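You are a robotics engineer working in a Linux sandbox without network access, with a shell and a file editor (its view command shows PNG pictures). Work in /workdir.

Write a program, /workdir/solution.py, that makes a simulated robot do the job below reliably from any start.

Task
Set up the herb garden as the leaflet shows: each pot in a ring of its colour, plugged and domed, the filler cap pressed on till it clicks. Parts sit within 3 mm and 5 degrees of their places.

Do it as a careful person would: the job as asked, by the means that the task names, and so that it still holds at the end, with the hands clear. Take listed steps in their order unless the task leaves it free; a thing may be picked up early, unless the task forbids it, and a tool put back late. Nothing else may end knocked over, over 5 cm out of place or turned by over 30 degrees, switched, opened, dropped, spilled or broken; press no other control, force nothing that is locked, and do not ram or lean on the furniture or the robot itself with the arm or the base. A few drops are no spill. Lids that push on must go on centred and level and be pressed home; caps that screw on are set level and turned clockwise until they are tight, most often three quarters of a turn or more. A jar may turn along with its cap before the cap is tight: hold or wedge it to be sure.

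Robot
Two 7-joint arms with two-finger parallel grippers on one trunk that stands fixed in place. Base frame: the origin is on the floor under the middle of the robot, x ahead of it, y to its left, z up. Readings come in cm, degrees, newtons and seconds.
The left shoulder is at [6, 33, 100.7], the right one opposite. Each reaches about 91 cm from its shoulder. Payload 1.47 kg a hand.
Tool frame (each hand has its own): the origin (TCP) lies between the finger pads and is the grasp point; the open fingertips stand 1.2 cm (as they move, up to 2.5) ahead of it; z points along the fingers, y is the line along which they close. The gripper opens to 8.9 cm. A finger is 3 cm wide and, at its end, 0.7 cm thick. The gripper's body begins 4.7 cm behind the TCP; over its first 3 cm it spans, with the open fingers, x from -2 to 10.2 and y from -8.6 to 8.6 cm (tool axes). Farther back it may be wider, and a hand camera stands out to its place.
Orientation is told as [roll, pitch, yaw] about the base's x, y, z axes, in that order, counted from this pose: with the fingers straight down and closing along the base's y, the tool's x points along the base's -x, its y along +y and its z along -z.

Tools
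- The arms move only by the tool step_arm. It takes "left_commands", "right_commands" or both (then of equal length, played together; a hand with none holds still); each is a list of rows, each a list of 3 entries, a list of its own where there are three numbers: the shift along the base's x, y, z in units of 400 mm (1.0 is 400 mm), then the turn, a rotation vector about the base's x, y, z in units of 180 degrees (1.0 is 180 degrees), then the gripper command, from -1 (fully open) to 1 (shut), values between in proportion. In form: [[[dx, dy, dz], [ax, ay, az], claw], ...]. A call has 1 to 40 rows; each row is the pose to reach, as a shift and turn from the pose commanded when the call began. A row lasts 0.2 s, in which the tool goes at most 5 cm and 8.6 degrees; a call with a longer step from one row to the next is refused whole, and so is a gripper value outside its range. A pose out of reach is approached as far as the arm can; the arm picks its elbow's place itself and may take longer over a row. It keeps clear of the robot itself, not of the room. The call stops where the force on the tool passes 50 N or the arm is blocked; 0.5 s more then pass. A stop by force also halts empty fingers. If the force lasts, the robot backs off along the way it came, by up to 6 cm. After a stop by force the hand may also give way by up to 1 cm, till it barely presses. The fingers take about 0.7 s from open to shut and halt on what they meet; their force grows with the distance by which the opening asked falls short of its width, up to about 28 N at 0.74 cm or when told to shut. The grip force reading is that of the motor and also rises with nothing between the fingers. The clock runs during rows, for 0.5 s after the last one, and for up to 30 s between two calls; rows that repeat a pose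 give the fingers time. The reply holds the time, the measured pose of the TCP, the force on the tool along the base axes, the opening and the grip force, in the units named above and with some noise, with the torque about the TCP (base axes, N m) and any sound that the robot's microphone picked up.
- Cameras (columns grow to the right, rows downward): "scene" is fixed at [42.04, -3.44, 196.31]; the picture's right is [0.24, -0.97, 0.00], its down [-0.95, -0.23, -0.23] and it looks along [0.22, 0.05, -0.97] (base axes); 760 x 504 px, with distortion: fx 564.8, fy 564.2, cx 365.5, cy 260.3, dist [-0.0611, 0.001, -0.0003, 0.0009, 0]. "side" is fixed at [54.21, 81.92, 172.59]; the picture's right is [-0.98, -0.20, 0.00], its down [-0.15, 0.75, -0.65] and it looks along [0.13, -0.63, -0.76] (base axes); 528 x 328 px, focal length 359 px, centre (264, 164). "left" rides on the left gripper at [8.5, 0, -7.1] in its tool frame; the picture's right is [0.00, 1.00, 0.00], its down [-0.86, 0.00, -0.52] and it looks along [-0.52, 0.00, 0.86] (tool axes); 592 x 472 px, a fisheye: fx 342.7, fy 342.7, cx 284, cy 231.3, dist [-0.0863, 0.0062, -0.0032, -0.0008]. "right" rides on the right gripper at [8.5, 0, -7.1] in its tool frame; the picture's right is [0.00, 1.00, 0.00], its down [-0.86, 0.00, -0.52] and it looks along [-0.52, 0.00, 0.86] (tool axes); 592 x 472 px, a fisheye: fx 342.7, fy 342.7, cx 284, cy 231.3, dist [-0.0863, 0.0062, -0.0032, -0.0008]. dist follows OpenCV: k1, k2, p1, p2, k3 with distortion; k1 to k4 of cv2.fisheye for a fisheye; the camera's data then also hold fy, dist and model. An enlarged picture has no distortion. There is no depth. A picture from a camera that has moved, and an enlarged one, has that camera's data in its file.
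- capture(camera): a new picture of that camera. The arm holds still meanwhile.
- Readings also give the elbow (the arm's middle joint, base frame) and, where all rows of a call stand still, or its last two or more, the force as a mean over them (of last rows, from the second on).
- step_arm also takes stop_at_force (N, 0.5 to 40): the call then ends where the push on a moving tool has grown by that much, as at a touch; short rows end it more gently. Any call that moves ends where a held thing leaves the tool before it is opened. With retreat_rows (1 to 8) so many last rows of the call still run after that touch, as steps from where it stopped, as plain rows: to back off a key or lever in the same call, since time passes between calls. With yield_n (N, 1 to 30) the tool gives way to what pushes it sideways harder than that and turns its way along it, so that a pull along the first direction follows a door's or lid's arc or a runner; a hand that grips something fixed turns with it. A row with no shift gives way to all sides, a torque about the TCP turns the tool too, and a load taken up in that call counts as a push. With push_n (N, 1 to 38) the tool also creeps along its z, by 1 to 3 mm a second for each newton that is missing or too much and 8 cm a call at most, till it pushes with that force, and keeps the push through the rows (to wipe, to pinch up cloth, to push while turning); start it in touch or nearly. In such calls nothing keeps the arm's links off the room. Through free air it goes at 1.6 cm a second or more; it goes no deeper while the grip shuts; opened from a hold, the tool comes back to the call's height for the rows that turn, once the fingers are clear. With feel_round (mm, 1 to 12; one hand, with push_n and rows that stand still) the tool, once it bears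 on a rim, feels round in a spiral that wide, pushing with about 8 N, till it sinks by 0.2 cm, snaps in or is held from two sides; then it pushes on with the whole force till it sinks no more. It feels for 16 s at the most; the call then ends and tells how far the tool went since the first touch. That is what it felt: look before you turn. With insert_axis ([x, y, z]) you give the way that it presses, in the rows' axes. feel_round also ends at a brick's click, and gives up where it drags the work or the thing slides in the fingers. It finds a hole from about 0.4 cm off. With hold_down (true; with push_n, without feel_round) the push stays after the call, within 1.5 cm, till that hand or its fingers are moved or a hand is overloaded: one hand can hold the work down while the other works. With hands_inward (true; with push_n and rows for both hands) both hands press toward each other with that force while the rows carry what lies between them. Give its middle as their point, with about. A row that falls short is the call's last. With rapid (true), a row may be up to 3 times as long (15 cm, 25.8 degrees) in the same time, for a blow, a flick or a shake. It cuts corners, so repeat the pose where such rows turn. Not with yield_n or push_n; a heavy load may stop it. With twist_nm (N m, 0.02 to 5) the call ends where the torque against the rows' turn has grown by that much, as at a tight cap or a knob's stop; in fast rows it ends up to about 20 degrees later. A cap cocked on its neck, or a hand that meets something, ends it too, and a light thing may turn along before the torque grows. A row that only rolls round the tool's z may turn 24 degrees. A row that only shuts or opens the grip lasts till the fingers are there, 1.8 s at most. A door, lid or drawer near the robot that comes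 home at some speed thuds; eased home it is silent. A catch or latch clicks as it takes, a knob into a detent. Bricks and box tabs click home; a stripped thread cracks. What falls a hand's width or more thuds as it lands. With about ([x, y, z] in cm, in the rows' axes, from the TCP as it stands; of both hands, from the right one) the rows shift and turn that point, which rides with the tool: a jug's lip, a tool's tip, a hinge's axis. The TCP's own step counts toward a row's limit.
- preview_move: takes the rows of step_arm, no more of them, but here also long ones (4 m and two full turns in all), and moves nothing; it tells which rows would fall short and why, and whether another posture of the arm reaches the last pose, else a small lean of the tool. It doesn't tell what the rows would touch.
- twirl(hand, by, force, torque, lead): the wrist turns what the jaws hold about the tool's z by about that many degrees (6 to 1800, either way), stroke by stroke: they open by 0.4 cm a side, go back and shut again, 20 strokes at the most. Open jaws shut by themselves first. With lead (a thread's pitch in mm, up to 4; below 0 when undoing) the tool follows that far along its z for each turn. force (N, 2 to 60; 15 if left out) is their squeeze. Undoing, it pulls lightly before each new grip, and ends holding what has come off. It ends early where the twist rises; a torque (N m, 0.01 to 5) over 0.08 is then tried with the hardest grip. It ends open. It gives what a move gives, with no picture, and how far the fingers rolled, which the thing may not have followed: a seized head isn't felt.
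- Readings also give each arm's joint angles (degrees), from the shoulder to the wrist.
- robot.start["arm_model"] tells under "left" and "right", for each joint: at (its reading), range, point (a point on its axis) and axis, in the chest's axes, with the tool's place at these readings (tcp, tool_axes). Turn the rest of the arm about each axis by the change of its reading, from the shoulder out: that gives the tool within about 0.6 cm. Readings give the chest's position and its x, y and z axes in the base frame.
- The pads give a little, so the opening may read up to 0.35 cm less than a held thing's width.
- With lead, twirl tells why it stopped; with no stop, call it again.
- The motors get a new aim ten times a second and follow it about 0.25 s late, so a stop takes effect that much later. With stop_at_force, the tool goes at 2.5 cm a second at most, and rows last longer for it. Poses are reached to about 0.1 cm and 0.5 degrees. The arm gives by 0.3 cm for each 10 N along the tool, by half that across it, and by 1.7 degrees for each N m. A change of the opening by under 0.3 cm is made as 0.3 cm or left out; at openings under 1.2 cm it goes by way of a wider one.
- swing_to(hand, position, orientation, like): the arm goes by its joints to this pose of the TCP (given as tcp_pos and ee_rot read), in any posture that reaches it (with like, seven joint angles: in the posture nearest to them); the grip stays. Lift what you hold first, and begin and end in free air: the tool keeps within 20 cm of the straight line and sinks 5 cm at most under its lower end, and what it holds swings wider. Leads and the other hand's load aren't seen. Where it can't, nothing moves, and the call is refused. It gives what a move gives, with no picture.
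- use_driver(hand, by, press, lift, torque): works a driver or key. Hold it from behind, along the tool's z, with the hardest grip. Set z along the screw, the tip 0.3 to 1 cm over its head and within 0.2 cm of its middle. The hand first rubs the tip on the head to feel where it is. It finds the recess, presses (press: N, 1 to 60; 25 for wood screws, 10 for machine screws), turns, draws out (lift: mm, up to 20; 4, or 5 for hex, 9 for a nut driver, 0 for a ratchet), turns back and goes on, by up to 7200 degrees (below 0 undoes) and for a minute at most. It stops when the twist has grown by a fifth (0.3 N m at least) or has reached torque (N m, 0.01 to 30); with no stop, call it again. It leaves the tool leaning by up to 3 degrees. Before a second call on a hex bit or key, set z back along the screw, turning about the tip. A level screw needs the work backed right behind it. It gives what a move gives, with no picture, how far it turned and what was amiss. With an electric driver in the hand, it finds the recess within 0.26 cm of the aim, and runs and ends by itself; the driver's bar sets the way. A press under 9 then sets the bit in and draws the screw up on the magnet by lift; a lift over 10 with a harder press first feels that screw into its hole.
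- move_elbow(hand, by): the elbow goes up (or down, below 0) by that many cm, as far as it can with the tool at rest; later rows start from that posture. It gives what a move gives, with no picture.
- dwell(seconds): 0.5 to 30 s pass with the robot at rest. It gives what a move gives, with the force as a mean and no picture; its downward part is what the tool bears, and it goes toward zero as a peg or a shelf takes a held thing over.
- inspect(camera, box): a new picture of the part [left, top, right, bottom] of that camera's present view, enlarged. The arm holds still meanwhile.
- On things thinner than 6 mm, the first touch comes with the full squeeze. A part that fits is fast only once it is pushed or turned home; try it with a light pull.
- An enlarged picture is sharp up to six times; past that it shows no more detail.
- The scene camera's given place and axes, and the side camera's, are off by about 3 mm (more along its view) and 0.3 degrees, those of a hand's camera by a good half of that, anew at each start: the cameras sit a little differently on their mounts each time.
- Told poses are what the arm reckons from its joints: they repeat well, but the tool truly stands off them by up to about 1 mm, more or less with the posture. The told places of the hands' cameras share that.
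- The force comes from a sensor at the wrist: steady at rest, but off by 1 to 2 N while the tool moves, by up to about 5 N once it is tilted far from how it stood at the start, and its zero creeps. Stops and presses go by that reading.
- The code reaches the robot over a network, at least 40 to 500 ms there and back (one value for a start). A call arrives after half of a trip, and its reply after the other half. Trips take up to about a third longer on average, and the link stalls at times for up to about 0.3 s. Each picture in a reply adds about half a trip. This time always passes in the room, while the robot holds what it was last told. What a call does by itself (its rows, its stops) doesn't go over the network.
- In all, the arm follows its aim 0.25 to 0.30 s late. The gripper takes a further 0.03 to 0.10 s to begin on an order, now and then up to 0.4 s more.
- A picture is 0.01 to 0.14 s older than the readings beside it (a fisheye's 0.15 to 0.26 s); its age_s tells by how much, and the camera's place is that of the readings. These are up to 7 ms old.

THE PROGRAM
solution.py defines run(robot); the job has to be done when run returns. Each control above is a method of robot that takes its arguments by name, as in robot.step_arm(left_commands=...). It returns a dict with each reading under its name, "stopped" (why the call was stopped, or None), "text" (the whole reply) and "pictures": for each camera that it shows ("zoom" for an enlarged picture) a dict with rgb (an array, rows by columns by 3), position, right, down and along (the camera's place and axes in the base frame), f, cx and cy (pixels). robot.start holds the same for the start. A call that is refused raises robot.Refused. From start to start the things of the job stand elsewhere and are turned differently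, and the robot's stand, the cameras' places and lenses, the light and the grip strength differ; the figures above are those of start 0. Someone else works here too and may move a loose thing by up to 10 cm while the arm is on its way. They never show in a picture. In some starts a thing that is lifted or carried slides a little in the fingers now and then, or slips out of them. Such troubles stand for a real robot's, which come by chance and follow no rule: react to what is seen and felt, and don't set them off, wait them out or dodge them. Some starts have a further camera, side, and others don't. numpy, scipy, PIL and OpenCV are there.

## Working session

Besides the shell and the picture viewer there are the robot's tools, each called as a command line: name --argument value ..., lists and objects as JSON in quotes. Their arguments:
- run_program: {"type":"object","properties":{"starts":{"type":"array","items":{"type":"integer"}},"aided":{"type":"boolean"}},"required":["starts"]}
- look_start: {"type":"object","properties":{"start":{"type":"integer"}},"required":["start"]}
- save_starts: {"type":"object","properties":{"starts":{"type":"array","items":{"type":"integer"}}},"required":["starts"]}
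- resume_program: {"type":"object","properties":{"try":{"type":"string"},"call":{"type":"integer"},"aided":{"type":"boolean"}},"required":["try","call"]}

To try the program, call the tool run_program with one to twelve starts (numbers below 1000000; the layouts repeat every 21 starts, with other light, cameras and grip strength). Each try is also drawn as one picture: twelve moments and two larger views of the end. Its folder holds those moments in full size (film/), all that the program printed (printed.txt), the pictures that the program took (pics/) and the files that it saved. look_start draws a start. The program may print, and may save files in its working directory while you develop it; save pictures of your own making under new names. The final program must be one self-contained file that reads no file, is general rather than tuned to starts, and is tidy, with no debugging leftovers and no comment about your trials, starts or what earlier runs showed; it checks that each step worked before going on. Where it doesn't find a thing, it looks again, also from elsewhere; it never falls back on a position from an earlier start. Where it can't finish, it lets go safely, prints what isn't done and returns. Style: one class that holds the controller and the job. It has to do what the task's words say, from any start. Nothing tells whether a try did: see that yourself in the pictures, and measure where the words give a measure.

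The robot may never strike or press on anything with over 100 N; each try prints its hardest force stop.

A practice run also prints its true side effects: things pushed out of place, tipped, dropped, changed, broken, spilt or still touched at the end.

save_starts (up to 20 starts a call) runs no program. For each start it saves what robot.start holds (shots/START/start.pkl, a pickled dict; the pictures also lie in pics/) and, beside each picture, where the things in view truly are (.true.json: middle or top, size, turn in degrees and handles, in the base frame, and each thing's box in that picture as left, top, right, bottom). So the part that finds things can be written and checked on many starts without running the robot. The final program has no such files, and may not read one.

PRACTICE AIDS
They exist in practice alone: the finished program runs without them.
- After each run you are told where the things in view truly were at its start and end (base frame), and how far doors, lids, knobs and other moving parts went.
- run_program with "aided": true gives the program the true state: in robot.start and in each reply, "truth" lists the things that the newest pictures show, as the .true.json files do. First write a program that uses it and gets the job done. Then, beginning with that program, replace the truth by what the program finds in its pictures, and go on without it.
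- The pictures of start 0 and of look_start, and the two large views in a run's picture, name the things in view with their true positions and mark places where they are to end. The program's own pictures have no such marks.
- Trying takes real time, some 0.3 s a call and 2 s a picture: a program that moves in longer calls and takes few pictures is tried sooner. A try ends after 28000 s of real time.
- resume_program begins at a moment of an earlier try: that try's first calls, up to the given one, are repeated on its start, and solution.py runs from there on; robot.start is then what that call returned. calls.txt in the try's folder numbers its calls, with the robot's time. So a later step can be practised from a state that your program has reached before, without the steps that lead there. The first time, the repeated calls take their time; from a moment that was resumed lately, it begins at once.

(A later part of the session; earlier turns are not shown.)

```bash
cd /workdir && ls -la . dev runs
```

```text
.:
total 64
drwxr-xr-x  9 agent agent  4096 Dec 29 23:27 .
drwxr-xr-x 22 root  root   4096 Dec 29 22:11 ..
drwxr-xr-x  2 agent agent  4096 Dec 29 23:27 __pycache__
drwxr-xr-x  2 agent agent  4096 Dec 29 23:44 dev
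drwxr-xr-x  2 agent agent  4096 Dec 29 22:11 pics
drwxr-xr-x 24 agent agent  4096 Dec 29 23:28 runs
drwxr-xr-x 38 agent agent  4096 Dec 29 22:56 shots
-rw-r--r--  1 agent agent 23489 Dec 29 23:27 solution.py
drwxr-xr-x  3 agent agent  4096 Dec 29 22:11 start0
drwxr-xr-x  2 agent agent  4096 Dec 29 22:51 v

dev:
total 152
drwxr-xr-x 2 agent agent  4096 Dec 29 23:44 .
drwxr-xr-x 9 agent agent  4096 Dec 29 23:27 ..
-rw-r--r-- 1 agent agent 13617 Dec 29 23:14 aided.py
-rw-r--r-- 1 agent agent 23489 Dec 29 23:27 aided2.py
-rw-r--r-- 1 agent agent  2546 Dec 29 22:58 base.py
-rwxr-xr-x 1 agent agent   189 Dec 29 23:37 c.sh
-rw-r--r-- 1 agent agent   291 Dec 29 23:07 data.py
-rw-r--r-- 1 agent agent  3326 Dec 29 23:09 dbg.py
-rw-r--r-- 1 agent agent  1534 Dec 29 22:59 g1.py
-rw-r--r-- 1 agent agent  1435 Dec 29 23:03 g2.py
-rw-r--r-- 1 agent agent  2057 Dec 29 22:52 kin.py
-rw-r--r-- 1 agent agent 17499 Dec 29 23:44 p1.py
-rw-r--r-- 1 agent agent   882 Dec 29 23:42 s1.py
-rw-r--r-- 1 agent agent  1306 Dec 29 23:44 s2.py
-rw-r--r-- 1 agent agent  1164 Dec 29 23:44 s3.py
-rw-r--r-- 1 agent agent   715 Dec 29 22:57 sheet.py
-rw-r--r-- 1 agent agent   634 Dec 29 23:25 show.py
-rw-r--r-- 1 agent agent   966 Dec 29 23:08 t1.py
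-rw-r--r-- 1 agent agent  2119 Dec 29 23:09 t2.py
-rw-r--r-- 1 agent agent  2474 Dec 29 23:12 t3.py
-rw-r--r-- 1 agent agent  1557 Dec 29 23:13 t4.py
-rw-r--r-- 1 agent agent  1701 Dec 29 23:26 t5.py
-rw-r--r-- 1 agent agent  1801 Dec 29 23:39 t6.py
-rw-r--r-- 1 agent agent   798 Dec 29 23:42 u.py
-rw-r--r-- 1 agent agent  7509 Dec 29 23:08 vis.py

runs:
total 96
drwxr-xr-x 24 agent agent 4096 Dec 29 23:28 .
drwxr-xr-x  9 agent agent 4096 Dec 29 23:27 ..
drwxr-xr-x  4 agent agent 4096 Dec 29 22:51 002_start2
drwxr-xr-x  4 agent agent 4096 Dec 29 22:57 004_start10
drwxr-xr-x  4 agent agent 4096 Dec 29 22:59 005_start2
drwxr-xr-x  4 agent agent 4096 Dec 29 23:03 006_start2
drwxr-xr-x  4 agent agent 4096 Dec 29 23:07 007_start10
drwxr-xr-x  4 agent agent 4096 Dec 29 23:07 007_start14
drwxr-xr-x  4 agent agent 4096 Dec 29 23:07 007_start15
drwxr-xr-x  4 agent agent 4096 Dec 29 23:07 007_start17
drwxr-xr-x  4 agent agent 4096 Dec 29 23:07 007_start18
drwxr-xr-x  4 agent agent 4096 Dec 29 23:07 007_start7
drwxr-xr-x  4 agent agent 4096 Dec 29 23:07 007_start8
drwxr-xr-x  4 agent agent 4096 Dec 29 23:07 007_start9
drwxr-xr-x  4 agent agent 4096 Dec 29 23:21 008_start10
drwxr-xr-x  4 agent agent 4096 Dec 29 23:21 008_start2
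drwxr-xr-x  4 agent agent 4096 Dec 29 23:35 009_start0
drwxr-xr-x  4 agent agent 4096 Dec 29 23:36 009_start1
drwxr-xr-x  4 agent agent 4096 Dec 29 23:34 009_start3
drwxr-xr-x  4 agent agent 4096 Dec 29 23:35 009_start4
drwxr-xr-x  4 agent agent 4096 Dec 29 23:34 009_start5
drwxr-xr-x  4 agent agent 4096 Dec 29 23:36 009_start6
drwxr-xr-x  4 agent agent 4096 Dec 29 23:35 009_start7
drwxr-xr-x  4 agent agent 4096 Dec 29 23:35 009_start8
```

```bash
cd /workdir && cat dev/p1.py
```

```text
"""Sets up the herb garden: deck, pots, plugs, domes and filler cap, in the leaflet's order.

Lengths are in cm, angles in degrees and forces in N. A pose is a place and a matrix whose columns are its axes.
"""
from types import SimpleNamespace as Record

import cv2
import numpy as np
from scipy.spatial.transform import Rotation

UP = np.array([0.0, 0.0, 1.0])
LEVEL = np.eye(3)


# ---------------------------------------------------------------- geometry

def turn(vector):
    """Rotation matrix of a rotation vector."""
    return Rotation.from_rotvec(vector, degrees=True).as_matrix()


def turn_vector(matrix):
    return Rotation.from_matrix(matrix).as_rotvec(degrees=True)


def heading(azimuth):
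    return np.array([np.cos(np.radians(azimuth)), np.sin(np.radians(azimuth)), 0.0])


def azimuth_of(vector):
    return np.degrees(np.arctan2(vector[1], vector[0]))


def lean_of(axes):
    return np.degrees(np.arccos(np.clip(axes[2, 2], -1, 1)))


def leaning(azimuth, lean):
    """Axes of a thing whose top leans toward the azimuth."""
    return turn(azimuth * UP) @ turn([0, lean, 0])


def apart(a, b):
    """Distance of two places as seen from above."""
    return float(np.hypot(a[0] - b[0], a[1] - b[1]))


def circle(radius, height, at=(0.0, 0.0), count=40):
    a = np.arange(count) * 2 * np.pi / count
    return np.c_[at[0] + radius * np.cos(a), at[1] + radius * np.sin(a), np.full(count, height)]


def lathe(*profile):
    """Points of a convex body of revolution, from (radius, height) pairs."""
    return np.vstack([circle(radius, height) for radius, height in profile])


def lattice(xs, ys, zs):
    return np.stack(np.meshgrid(xs, ys, zs, indexing="ij"), -1).reshape(-1, 3).astype(float)


def rectangle(half_x, half_y, height):
    """Points along the sides of a rectangle, about a centimetre apart."""
    ends = np.array([[-1, -1, 1], [1, -1, 1], [1, 1, 1], [-1, 1, 1], [-1, -1, 1]]) * [half_x, half_y, height]
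    return np.vstack([np.linspace(a, b, int(np.linalg.norm(b - a)) + 2)[1:-1] for a, b in zip(ends, ends[1:])])


# ---------------------------------------------------------------- the kit
# A shape has convex bodies, whose outline shows; marks, which are loops of points with the kind of line
# that they show as and the side (1 above, -1 below, 0 both) that they show from; and points inside its paint.

COLOURS = {  # hue from, hue to, saturation from, saturation to
    "green": (85, 165, 0.38, 1.0), "yellow": (34, 62, 0.58, 1.0), "purple": (250, 340, 0.2, 1.0),
    "blue": (185, 240, 0.25, 1.0), "brown": (5, 38, 0.22, 0.68), "sage": (60, 130, 0.15, 0.5),
    "pale": (0, 360, 0.0, 0.45),
}
POT_COLOURS = ("green", "yellow", "purple")

TABLE = 76.0
TRAY_FLOOR = 0.4
TANK_HEIGHT = 5.5
TANK = Record(bodies=[np.vstack([circle(0.5, at[2], at, 16) for at in lattice([-7.72, 7.72], [-12.97, 12.97], [-0.25, -5.5])])],
              outline="green", count=120, marks=[], paint=lattice([-5, 0, 5], np.linspace(-10, 10, 5), [-1]))

# The deck's frame lies in the middle of its top, x toward the back row and y toward the end without the filler.
RINGS = lattice([3.9, -3.9], [9.5, 2.0, -5.5], [0])
KNOB = np.array([0.0, -1.75, 0.0])
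NECK = np.array([-4.0, -10.75, 0.0])
DECK_CORNER = np.array([-7.75, -13.0, -0.6])
DECK_SINK = 0.5
DECK_ON_TRAY = 2.2
DECK = Record(bodies=[], outline="edge", count=0, paint=np.vstack([circle(2.6, 0, at, 6) for at in RINGS]),
              marks=[(circle(3.0, 0, at), "tinted", 1) for at in RINGS] + [(rectangle(7.73, 12.97, 0), "edge", 1)])

# The frame of a round part lies in the middle of its foot.
SHAPES = {
    "pot": Record(bodies=[lathe((1.7, 0), (2.0, 2.8)), lathe((2.585, 2.8), (2.585, 3.1)), lathe((2.12, 3.1), (2.12, 4.3))],
                  marks=[(circle(2.12, 4.3), "edge", 1), (circle(1.83, 4.3), "edge", 1), (circle(1.7, 0), "edge", -1)],
                  outline="edge", count=48, paint=np.vstack([circle(1.98, 4.2, count=8), circle(2.3, 3.0, count=8)])),
    "plug": Record(bodies=[lathe((1.305, 0), (1.63, 2.6), (1.63, 5.1))],
                   marks=[(circle(1.63, 5.1, count=24), "edge", 1), (circle(0.29, 5.1, count=16), "dark", 1),
                          (circle(1.305, 0, count=24), "edge", -1)],
                   outline="edge", count=56, paint=np.vstack([circle(1.2, 4.7, count=8), circle(0.9, 0.8, count=6)])),
    "dome": Record(bodies=[lathe((2.57, 0), (2.53, 3.0), (2.35, 3.6), (1.8, 4.15), (0.9, 4.5))],
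                   marks=[(circle(2.567, 0.25, count=56), "bright", 0), (circle(0.29, 4.51, count=8), "dark", 1)],
                   outline="edge", count=40, paint=np.vstack([circle(1.8, 0.5, count=8), circle(1.8, 3.0, count=8)])),
    "cap": Record(bodies=[lathe((1.53, 0), (1.53, 1.9))],
                  marks=[(circle(1.53, 1.9, count=24), "edge", 1), (circle(1.2, 0, count=24), "edge", -1)],
                  outline="edge", count=56, paint=np.vstack([circle(1.3, 1.6, count=8), circle(1.3, 0.3, count=8)])),
}


# ---------------------------------------------------------------- seeing

def project(pic, points):
    """Pixels of points given in the base frame."""
    d = np.asarray(points, float) - pic["position"]
    x, y, z = d @ pic["right"], d @ pic["down"], d @ pic["along"]
    k = pic.get("dist")
    if k is not None and pic["model"] == "fisheye":
        r = np.hypot(x, y) + 1e-9
        t = np.minimum(np.arctan2(r, z), 1.45)
        s = t * (1 + k[0] * t**2 + k[1] * t**4 + k[2] * t**6 + k[3] * t**8) / r
        u, v = x * s, y * s
    else:
        u, v = x / np.maximum(z, 0.1), y / np.maximum(z, 0.1)
        if k is not None:
            q = np.minimum(u * u + v * v, 2.0)
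            s = 1 + k[0] * q + k[1] * q**2 + k[4] * q**3
            u, v = (u * s + 2 * k[2] * u * v + k[3] * (q + 2 * u * u),
                    v * s + 2 * k[3] * u * v + k[2] * (q + 2 * v * v))
    return np.stack([pic["f"] * u + pic["cx"], pic.get("fy", pic["f"]) * v + pic["cy"]], -1)


def scale_at(pic, place):
    """Pixels to a centimetre at a place."""
    return np.linalg.norm(project(pic, place + 0.1 * pic["down"]) - project(pic, place)) * 10


def sample(image, pixels):
    pixels = pixels.astype(np.float32)
    return cv2.remap(image, pixels[..., 0], pixels[..., 1], cv2.INTER_LINEAR)


def prepared(pic):
    """The picture with a smoothed copy and a mask of where nothing is known to block the view."""
    clear = np.zeros(pic["rgb"].shape[:2], np.float32)
    clear[4:-4, 4:-4] = 1
    return dict(pic, soft=cv2.GaussianBlur(pic["rgb"].astype(np.float32), (0, 0), 0.8), clear=clear, maps={})


def masked(pic, bodies):
    """The picture with what lies behind some convex bodies left out."""
    clear = pic["clear"].copy()
    for body in bodies:
        hull = cv2.convexHull(np.clip(project(pic, body), -5000, 5000).astype(np.int32))
        cv2.fillConvexPoly(clear, hull, 0)
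    return dict(pic, clear=clear)


def colour_mask(pic, colours):
    hue, saturation, _ = cv2.split(cv2.cvtColor(pic["soft"], cv2.COLOR_RGB2HSV))
    return np.any([(hue >= a) & (hue <= b) & (saturation >= c) & (saturation <= d)
                   for a, b, c, d in (COLOURS[name] for name in colours)], 0).astype(np.float32)


def colour_share(pic, points, colour):
    pixels = project(pic, points)[None]
    clear = sample(pic["clear"], pixels)
    return float((sample(colour_mask(pic, [colour]), pixels) * clear).sum() / max(clear.sum(), 1))


def contour(pic, shape, place, axes):
    """Points of a shape (in its own frame) that show as lines, their normals in the picture, and their kinds."""
    points, normals, kinds, hulls = [np.zeros((0, 3))], [np.zeros((0, 2))], [], []
    for body in shape.bodies:
        pixels = project(pic, place + body @ axes.T)
        order = cv2.convexHull(pixels.astype(np.float32), returnPoints=False)[:, 0]
        hulls.append((body[order], pixels[order], np.roll(pixels[order], -1, 0) - pixels[order]))
    for i, (ring, _, sides) in enumerate(hulls):
        length = np.linalg.norm(sides, axis=1) + 1e-9
        ends = np.cumsum(length)
        at = (np.arange(shape.count) + 0.5) * ends[-1] / shape.count
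        j = np.searchsorted(ends, at)
        share = ((at - ends[j]) / length[j] + 1)[:, None]
        own = ring[j] * (1 - share) + np.roll(ring, -1, 0)[j] * share
        pixels = project(pic, place + own @ axes.T)
        free = np.ones(shape.count, bool)
        for _, cover, edges in hulls[:i] + hulls[i + 1:]:
            free &= ((pixels[:, None] - cover) * edges[:, ::-1] * [1, -1]).sum(2).max(1) > 0
        points.append(own[free])
        normals.append((sides[j, ::-1] * [1, -1] / length[j, None])[free])
        kinds += [shape.outline] * free.sum()
    for loop, kind, side in shape.marks:
        view = (pic["position"] - place) @ axes - loop.mean(0)
        if side == 0 or side * view[2] > 0.3 * np.linalg.norm(view):
            pixels = project(pic, place + loop @ axes.T)
            along = np.roll(pixels, -1, 0) - np.roll(pixels, 1, 0)
            normal = along[:, ::-1] * [1, -1] / (np.linalg.norm(along, axis=1)[:, None] + 1e-9)
            points.append(loop)
            normals.append(normal * np.sign((normal * (pixels - pixels.mean(0))).sum()))
            kinds += [kind] * len(loop)
    return np.vstack(points), np.vstack(normals), np.array(kinds)


def line_maps(pic, shrink):
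    """How clearly the shrunk picture shows an edge (maps 0 to 7) or a bright line (8 to 15) in eight directions."""
    if shrink not in pic["maps"]:
        image = cv2.resize(pic["rgb"].astype(np.float32), None, fx=shrink, fy=shrink, interpolation=cv2.INTER_AREA)
        image = cv2.GaussianBlur(image, (0, 0), 0.7)
        grey = image.mean(2)
        level = cv2.blur(grey, (9, 9)) + 25
        tint = image - 0.65 * grey[..., None]
        dx, dy = (cv2.Sobel(tint, -1, i, 1 - i) / 8 for i in (1, 0))
        ways = [(np.cos(a), np.sin(a)) for a in np.arange(8) * np.pi / 8]
        edges = np.array([np.linalg.norm(dx * c + dy * s, axis=2) for c, s in ways]) / level
        pixels = np.dstack(np.meshgrid(np.arange(grey.shape[1]), np.arange(grey.shape[0])))
        ridges = np.array([grey - np.maximum(sample(grey, pixels + way), sample(grey, pixels - way))
                           for way in 2 * np.array(ways)]) / level
        maps = []
        for lines in (edges, ridges):
            floor = np.percentile(np.abs(lines), 40) + 0.001
            clean = np.maximum(lines - np.maximum(np.roll(lines, 4, 0), 0), 0)**2
            maps += [cv2.dilate(m, np.ones((2, 2), np.uint8)) for m in clean / (clean + (2.5 * floor)**2)]
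        pic["maps"][shrink] = np.array(maps, np.float32)
    return pic["maps"][shrink]


def search(pic, shape, colours, centre, half, poses, grain=0.12):
    """Try a shape at all places within half of a centre. Each pose is a height and axes.

    Gives the best tries, no two at one place unless their poses differ, as (score, place, axes)."""
    shrink = min(1.0, round(1 / (grain * scale_at(pic, centre)), 2))
    maps = line_maps(pic, shrink)
    size = maps.shape[:0:-1]
    clear = cv2.resize(pic["clear"], size, interpolation=cv2.INTER_AREA)
    paint = cv2.resize(colour_mask(pic, colours), size, interpolation=cv2.INTER_AREA) if colours else clear
    maps = np.concatenate([maps * clear + 0.3 * (1 - clear), [paint * clear + 0.4 * (1 - clear)]])
    cells = int(np.ceil(2 * half / min(25.0, np.linalg.norm(centre - pic["position"]) / 2.5)))
    middles = (np.arange(cells) + 0.5) * 2 * half / cells - half
    steps = np.arange(-half / cells, half / cells, 1.3 * grain)
    grid = lattice(steps, steps, [0])[:, :2].astype(np.float32)
    tries = []
    for middle in centre + lattice(middles, middles, [0]):
        for height, axes in poses:
            place = np.array([middle[0], middle[1], height])
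            own, normals, kinds = contour(pic, shape, place, axes)
            which = np.round(np.arctan2(normals[:, 1], normals[:, 0]) * 8 / np.pi).astype(int) % 8 + 8 * (kinds == "bright")

            def read(points, layers, shifts):
                at = [((project(pic, place + shift + points @ axes.T) + 0.5) * shrink).astype(np.float32) for shift in
                      (np.zeros(3), LEVEL[0], LEVEL[1])]
                u, v = (np.clip((at[0][:, i] + shifts @ np.array([at[1] - at[0], at[2] - at[0]])[..., i]).astype(np.int32),
                                0, size[i] - 1) for i in (0, 1))
                return maps[layers, v, u].mean(1)

            shifts, painted = grid, np.ones(len(grid))
            if colours:
                shifts = grid[read(shape.paint.mean(0, keepdims=True) if len(shape.bodies) == 1 else shape.paint[::4], 16, grid) > 0.3]
                painted = read(shape.paint, 16, shifts)
            if len(own) < 10 or not len(shifts):
                continue
            keep = np.argsort(-read(own[::5], which[::5], shifts) * painted)[:len(grid) // 25 + 30]
            shifts = shifts[keep]
            score = read(own, which, shifts) * painted[keep]
            while score.max() > 0.3:
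                best = score.argmax()
                tries.append((float(score[best]), place + [*shifts[best], 0], axes))
                score[np.linalg.norm(shifts - shifts[best], axis=1) < 2] = 0
    return sorted(tries, key=lambda t: -t[0])


def find_lines(pic, pixels, normals, kinds, scale, reach):
    """How far (cm) along each normal the picture shows the wanted kind of line, and how clearly."""
    step = max(0.6, scale * 0.012)
    span = max(1, round(max(1.0, scale * 0.03) / step))
    half = int(reach * scale / step) + 2 * span + 2
    offsets = np.arange(-half, half + 1) * step
    sideways = max(1.0, 0.05 * scale) * normals[:, None, ::-1] * [1, -1]
    path = pixels[:, None] + offsets[:, None] * normals[:, None]
    colour = sum(sample(pic["soft"], path + i * sideways) for i in (-1, 0, 1)) / 3
    grey = colour.mean(2)
    chroma = np.linalg.norm(colour - grey[..., None], axis=2)

    def rise(values):
        return np.roll(values, -span, 1) - np.roll(values, span, 1)

    responses = {
        "edge": np.linalg.norm(rise(colour - 0.65 * grey[..., None]), axis=2),
        "dark": 0.6 * rise(grey),
        "tinted": -rise(chroma),
        "green": -rise(colour[..., 1] - colour[..., 0]),
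        "bright": grey - np.maximum(np.roll(grey, 2 * span, 1), np.roll(grey, -2 * span, 1)),
    }
    strength = sum(response * (kinds == kind)[:, None] for kind, response in responses.items())
    strength /= grey.mean(1, keepdims=True) + 25
    near = np.abs(offsets) <= reach * scale + step
    near[:2 * span + 1] = near[-2 * span - 1:] = False
    peak = (strength >= np.roll(strength, 1, 1)) & (strength > np.roll(strength, -1, 1)) & near
    best = (np.maximum(strength, 0) * peak * np.exp(-0.6 * (offsets / (reach * scale + step))**2)).argmax(1)
    row = np.arange(len(best))
    a, b, c = (strength[row, np.clip(best + i, 0, len(offsets) - 1)] for i in (-1, 0, 1))
    fine = np.clip(0.5 * (a - c) / np.minimum(a - 2 * b + c, -1e-9), -0.5, 0.5)
    return (offsets[best] + fine * step) / scale, np.maximum(b, 0) * peak[row, best]


def slack(shift, rise, lean=0.0, spin=0.0, axes=LEVEL):
    """The ways in which a pose may well be off, as rows of a shift and a turn, told along the given axes."""
    sizes = np.r_[np.broadcast_to(shift, 2), rise, np.broadcast_to(lean, 2), spin]
    return (np.kron(np.eye(2), axes.T) * sizes[:, None])[sizes > 0]


def fit(pics, shape, place, axes, freedom, reaches=(0.35, 0.2, 0.12, 0.1)):
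    """Fit a shape to the lines of some pictures, looking for them within ever shorter reaches.

    Gives its place, its axes and its match: the share of its visible lines that were found."""
    state = np.zeros(len(freedom))

    def pose(values):
        change = values @ freedom
        return place + change[:3], turn(change[3:]) @ axes

    match = 0.0
    for reach in reaches:
        now, *nearby = (pose(values) for values in state + np.vstack([0 * state, 0.01 * np.eye(len(state))]))
        found = []
        for pic in pics:
            own, normals, kinds = contour(pic, shape, *now)
            pixels = project(pic, now[0] + own @ now[1].T)
            seen = sample(pic["clear"], pixels[None])[0] > 0.99 if len(own) else np.zeros(0, bool)
            if seen.sum() >= max(10, 0.15 * len(own)):
                own, normals, kinds, pixels = own[seen], normals[seen], kinds[seen], pixels[seen]
                scale = scale_at(pic, now[0] + now[1] @ own.mean(0))
                slopes = [((project(pic, p + own @ r.T) - pixels) * normals).sum(1) * 100 / scale for p, r in nearby]
                found.append(np.c_[(*find_lines(pic, pixels, normals, kinds, scale, reach),
                                    np.full(len(own), max(0.025, 0.4 / scale)), *slopes)])
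        if not found:
            return Record(place=place, axes=axes, match=0.0)
        found = np.vstack(found)
        offset, trust, noise, slopes = found[:, 0], np.clip((found[:, 1] - 0.015) / 0.05, 0, 1), found[:, 2], found[:, 3:]
        change = np.zeros(len(state))
        for width in np.geomspace(reach, max(noise.min(), reach / 4), 5):
            weighted = slopes.T * trust / (1 + ((offset - slopes @ change) / width)**2)**2 / (4 * noise)**2
            change = np.linalg.solve(weighted @ slopes + np.eye(len(state)), weighted @ offset - state)
        state = state + change
        match = float(np.mean(trust * (np.abs(offset - slopes @ change) < 2.2 * noise)))
    place, axes = pose(state)
    return Record(place=place, axes=axes, match=match)
```

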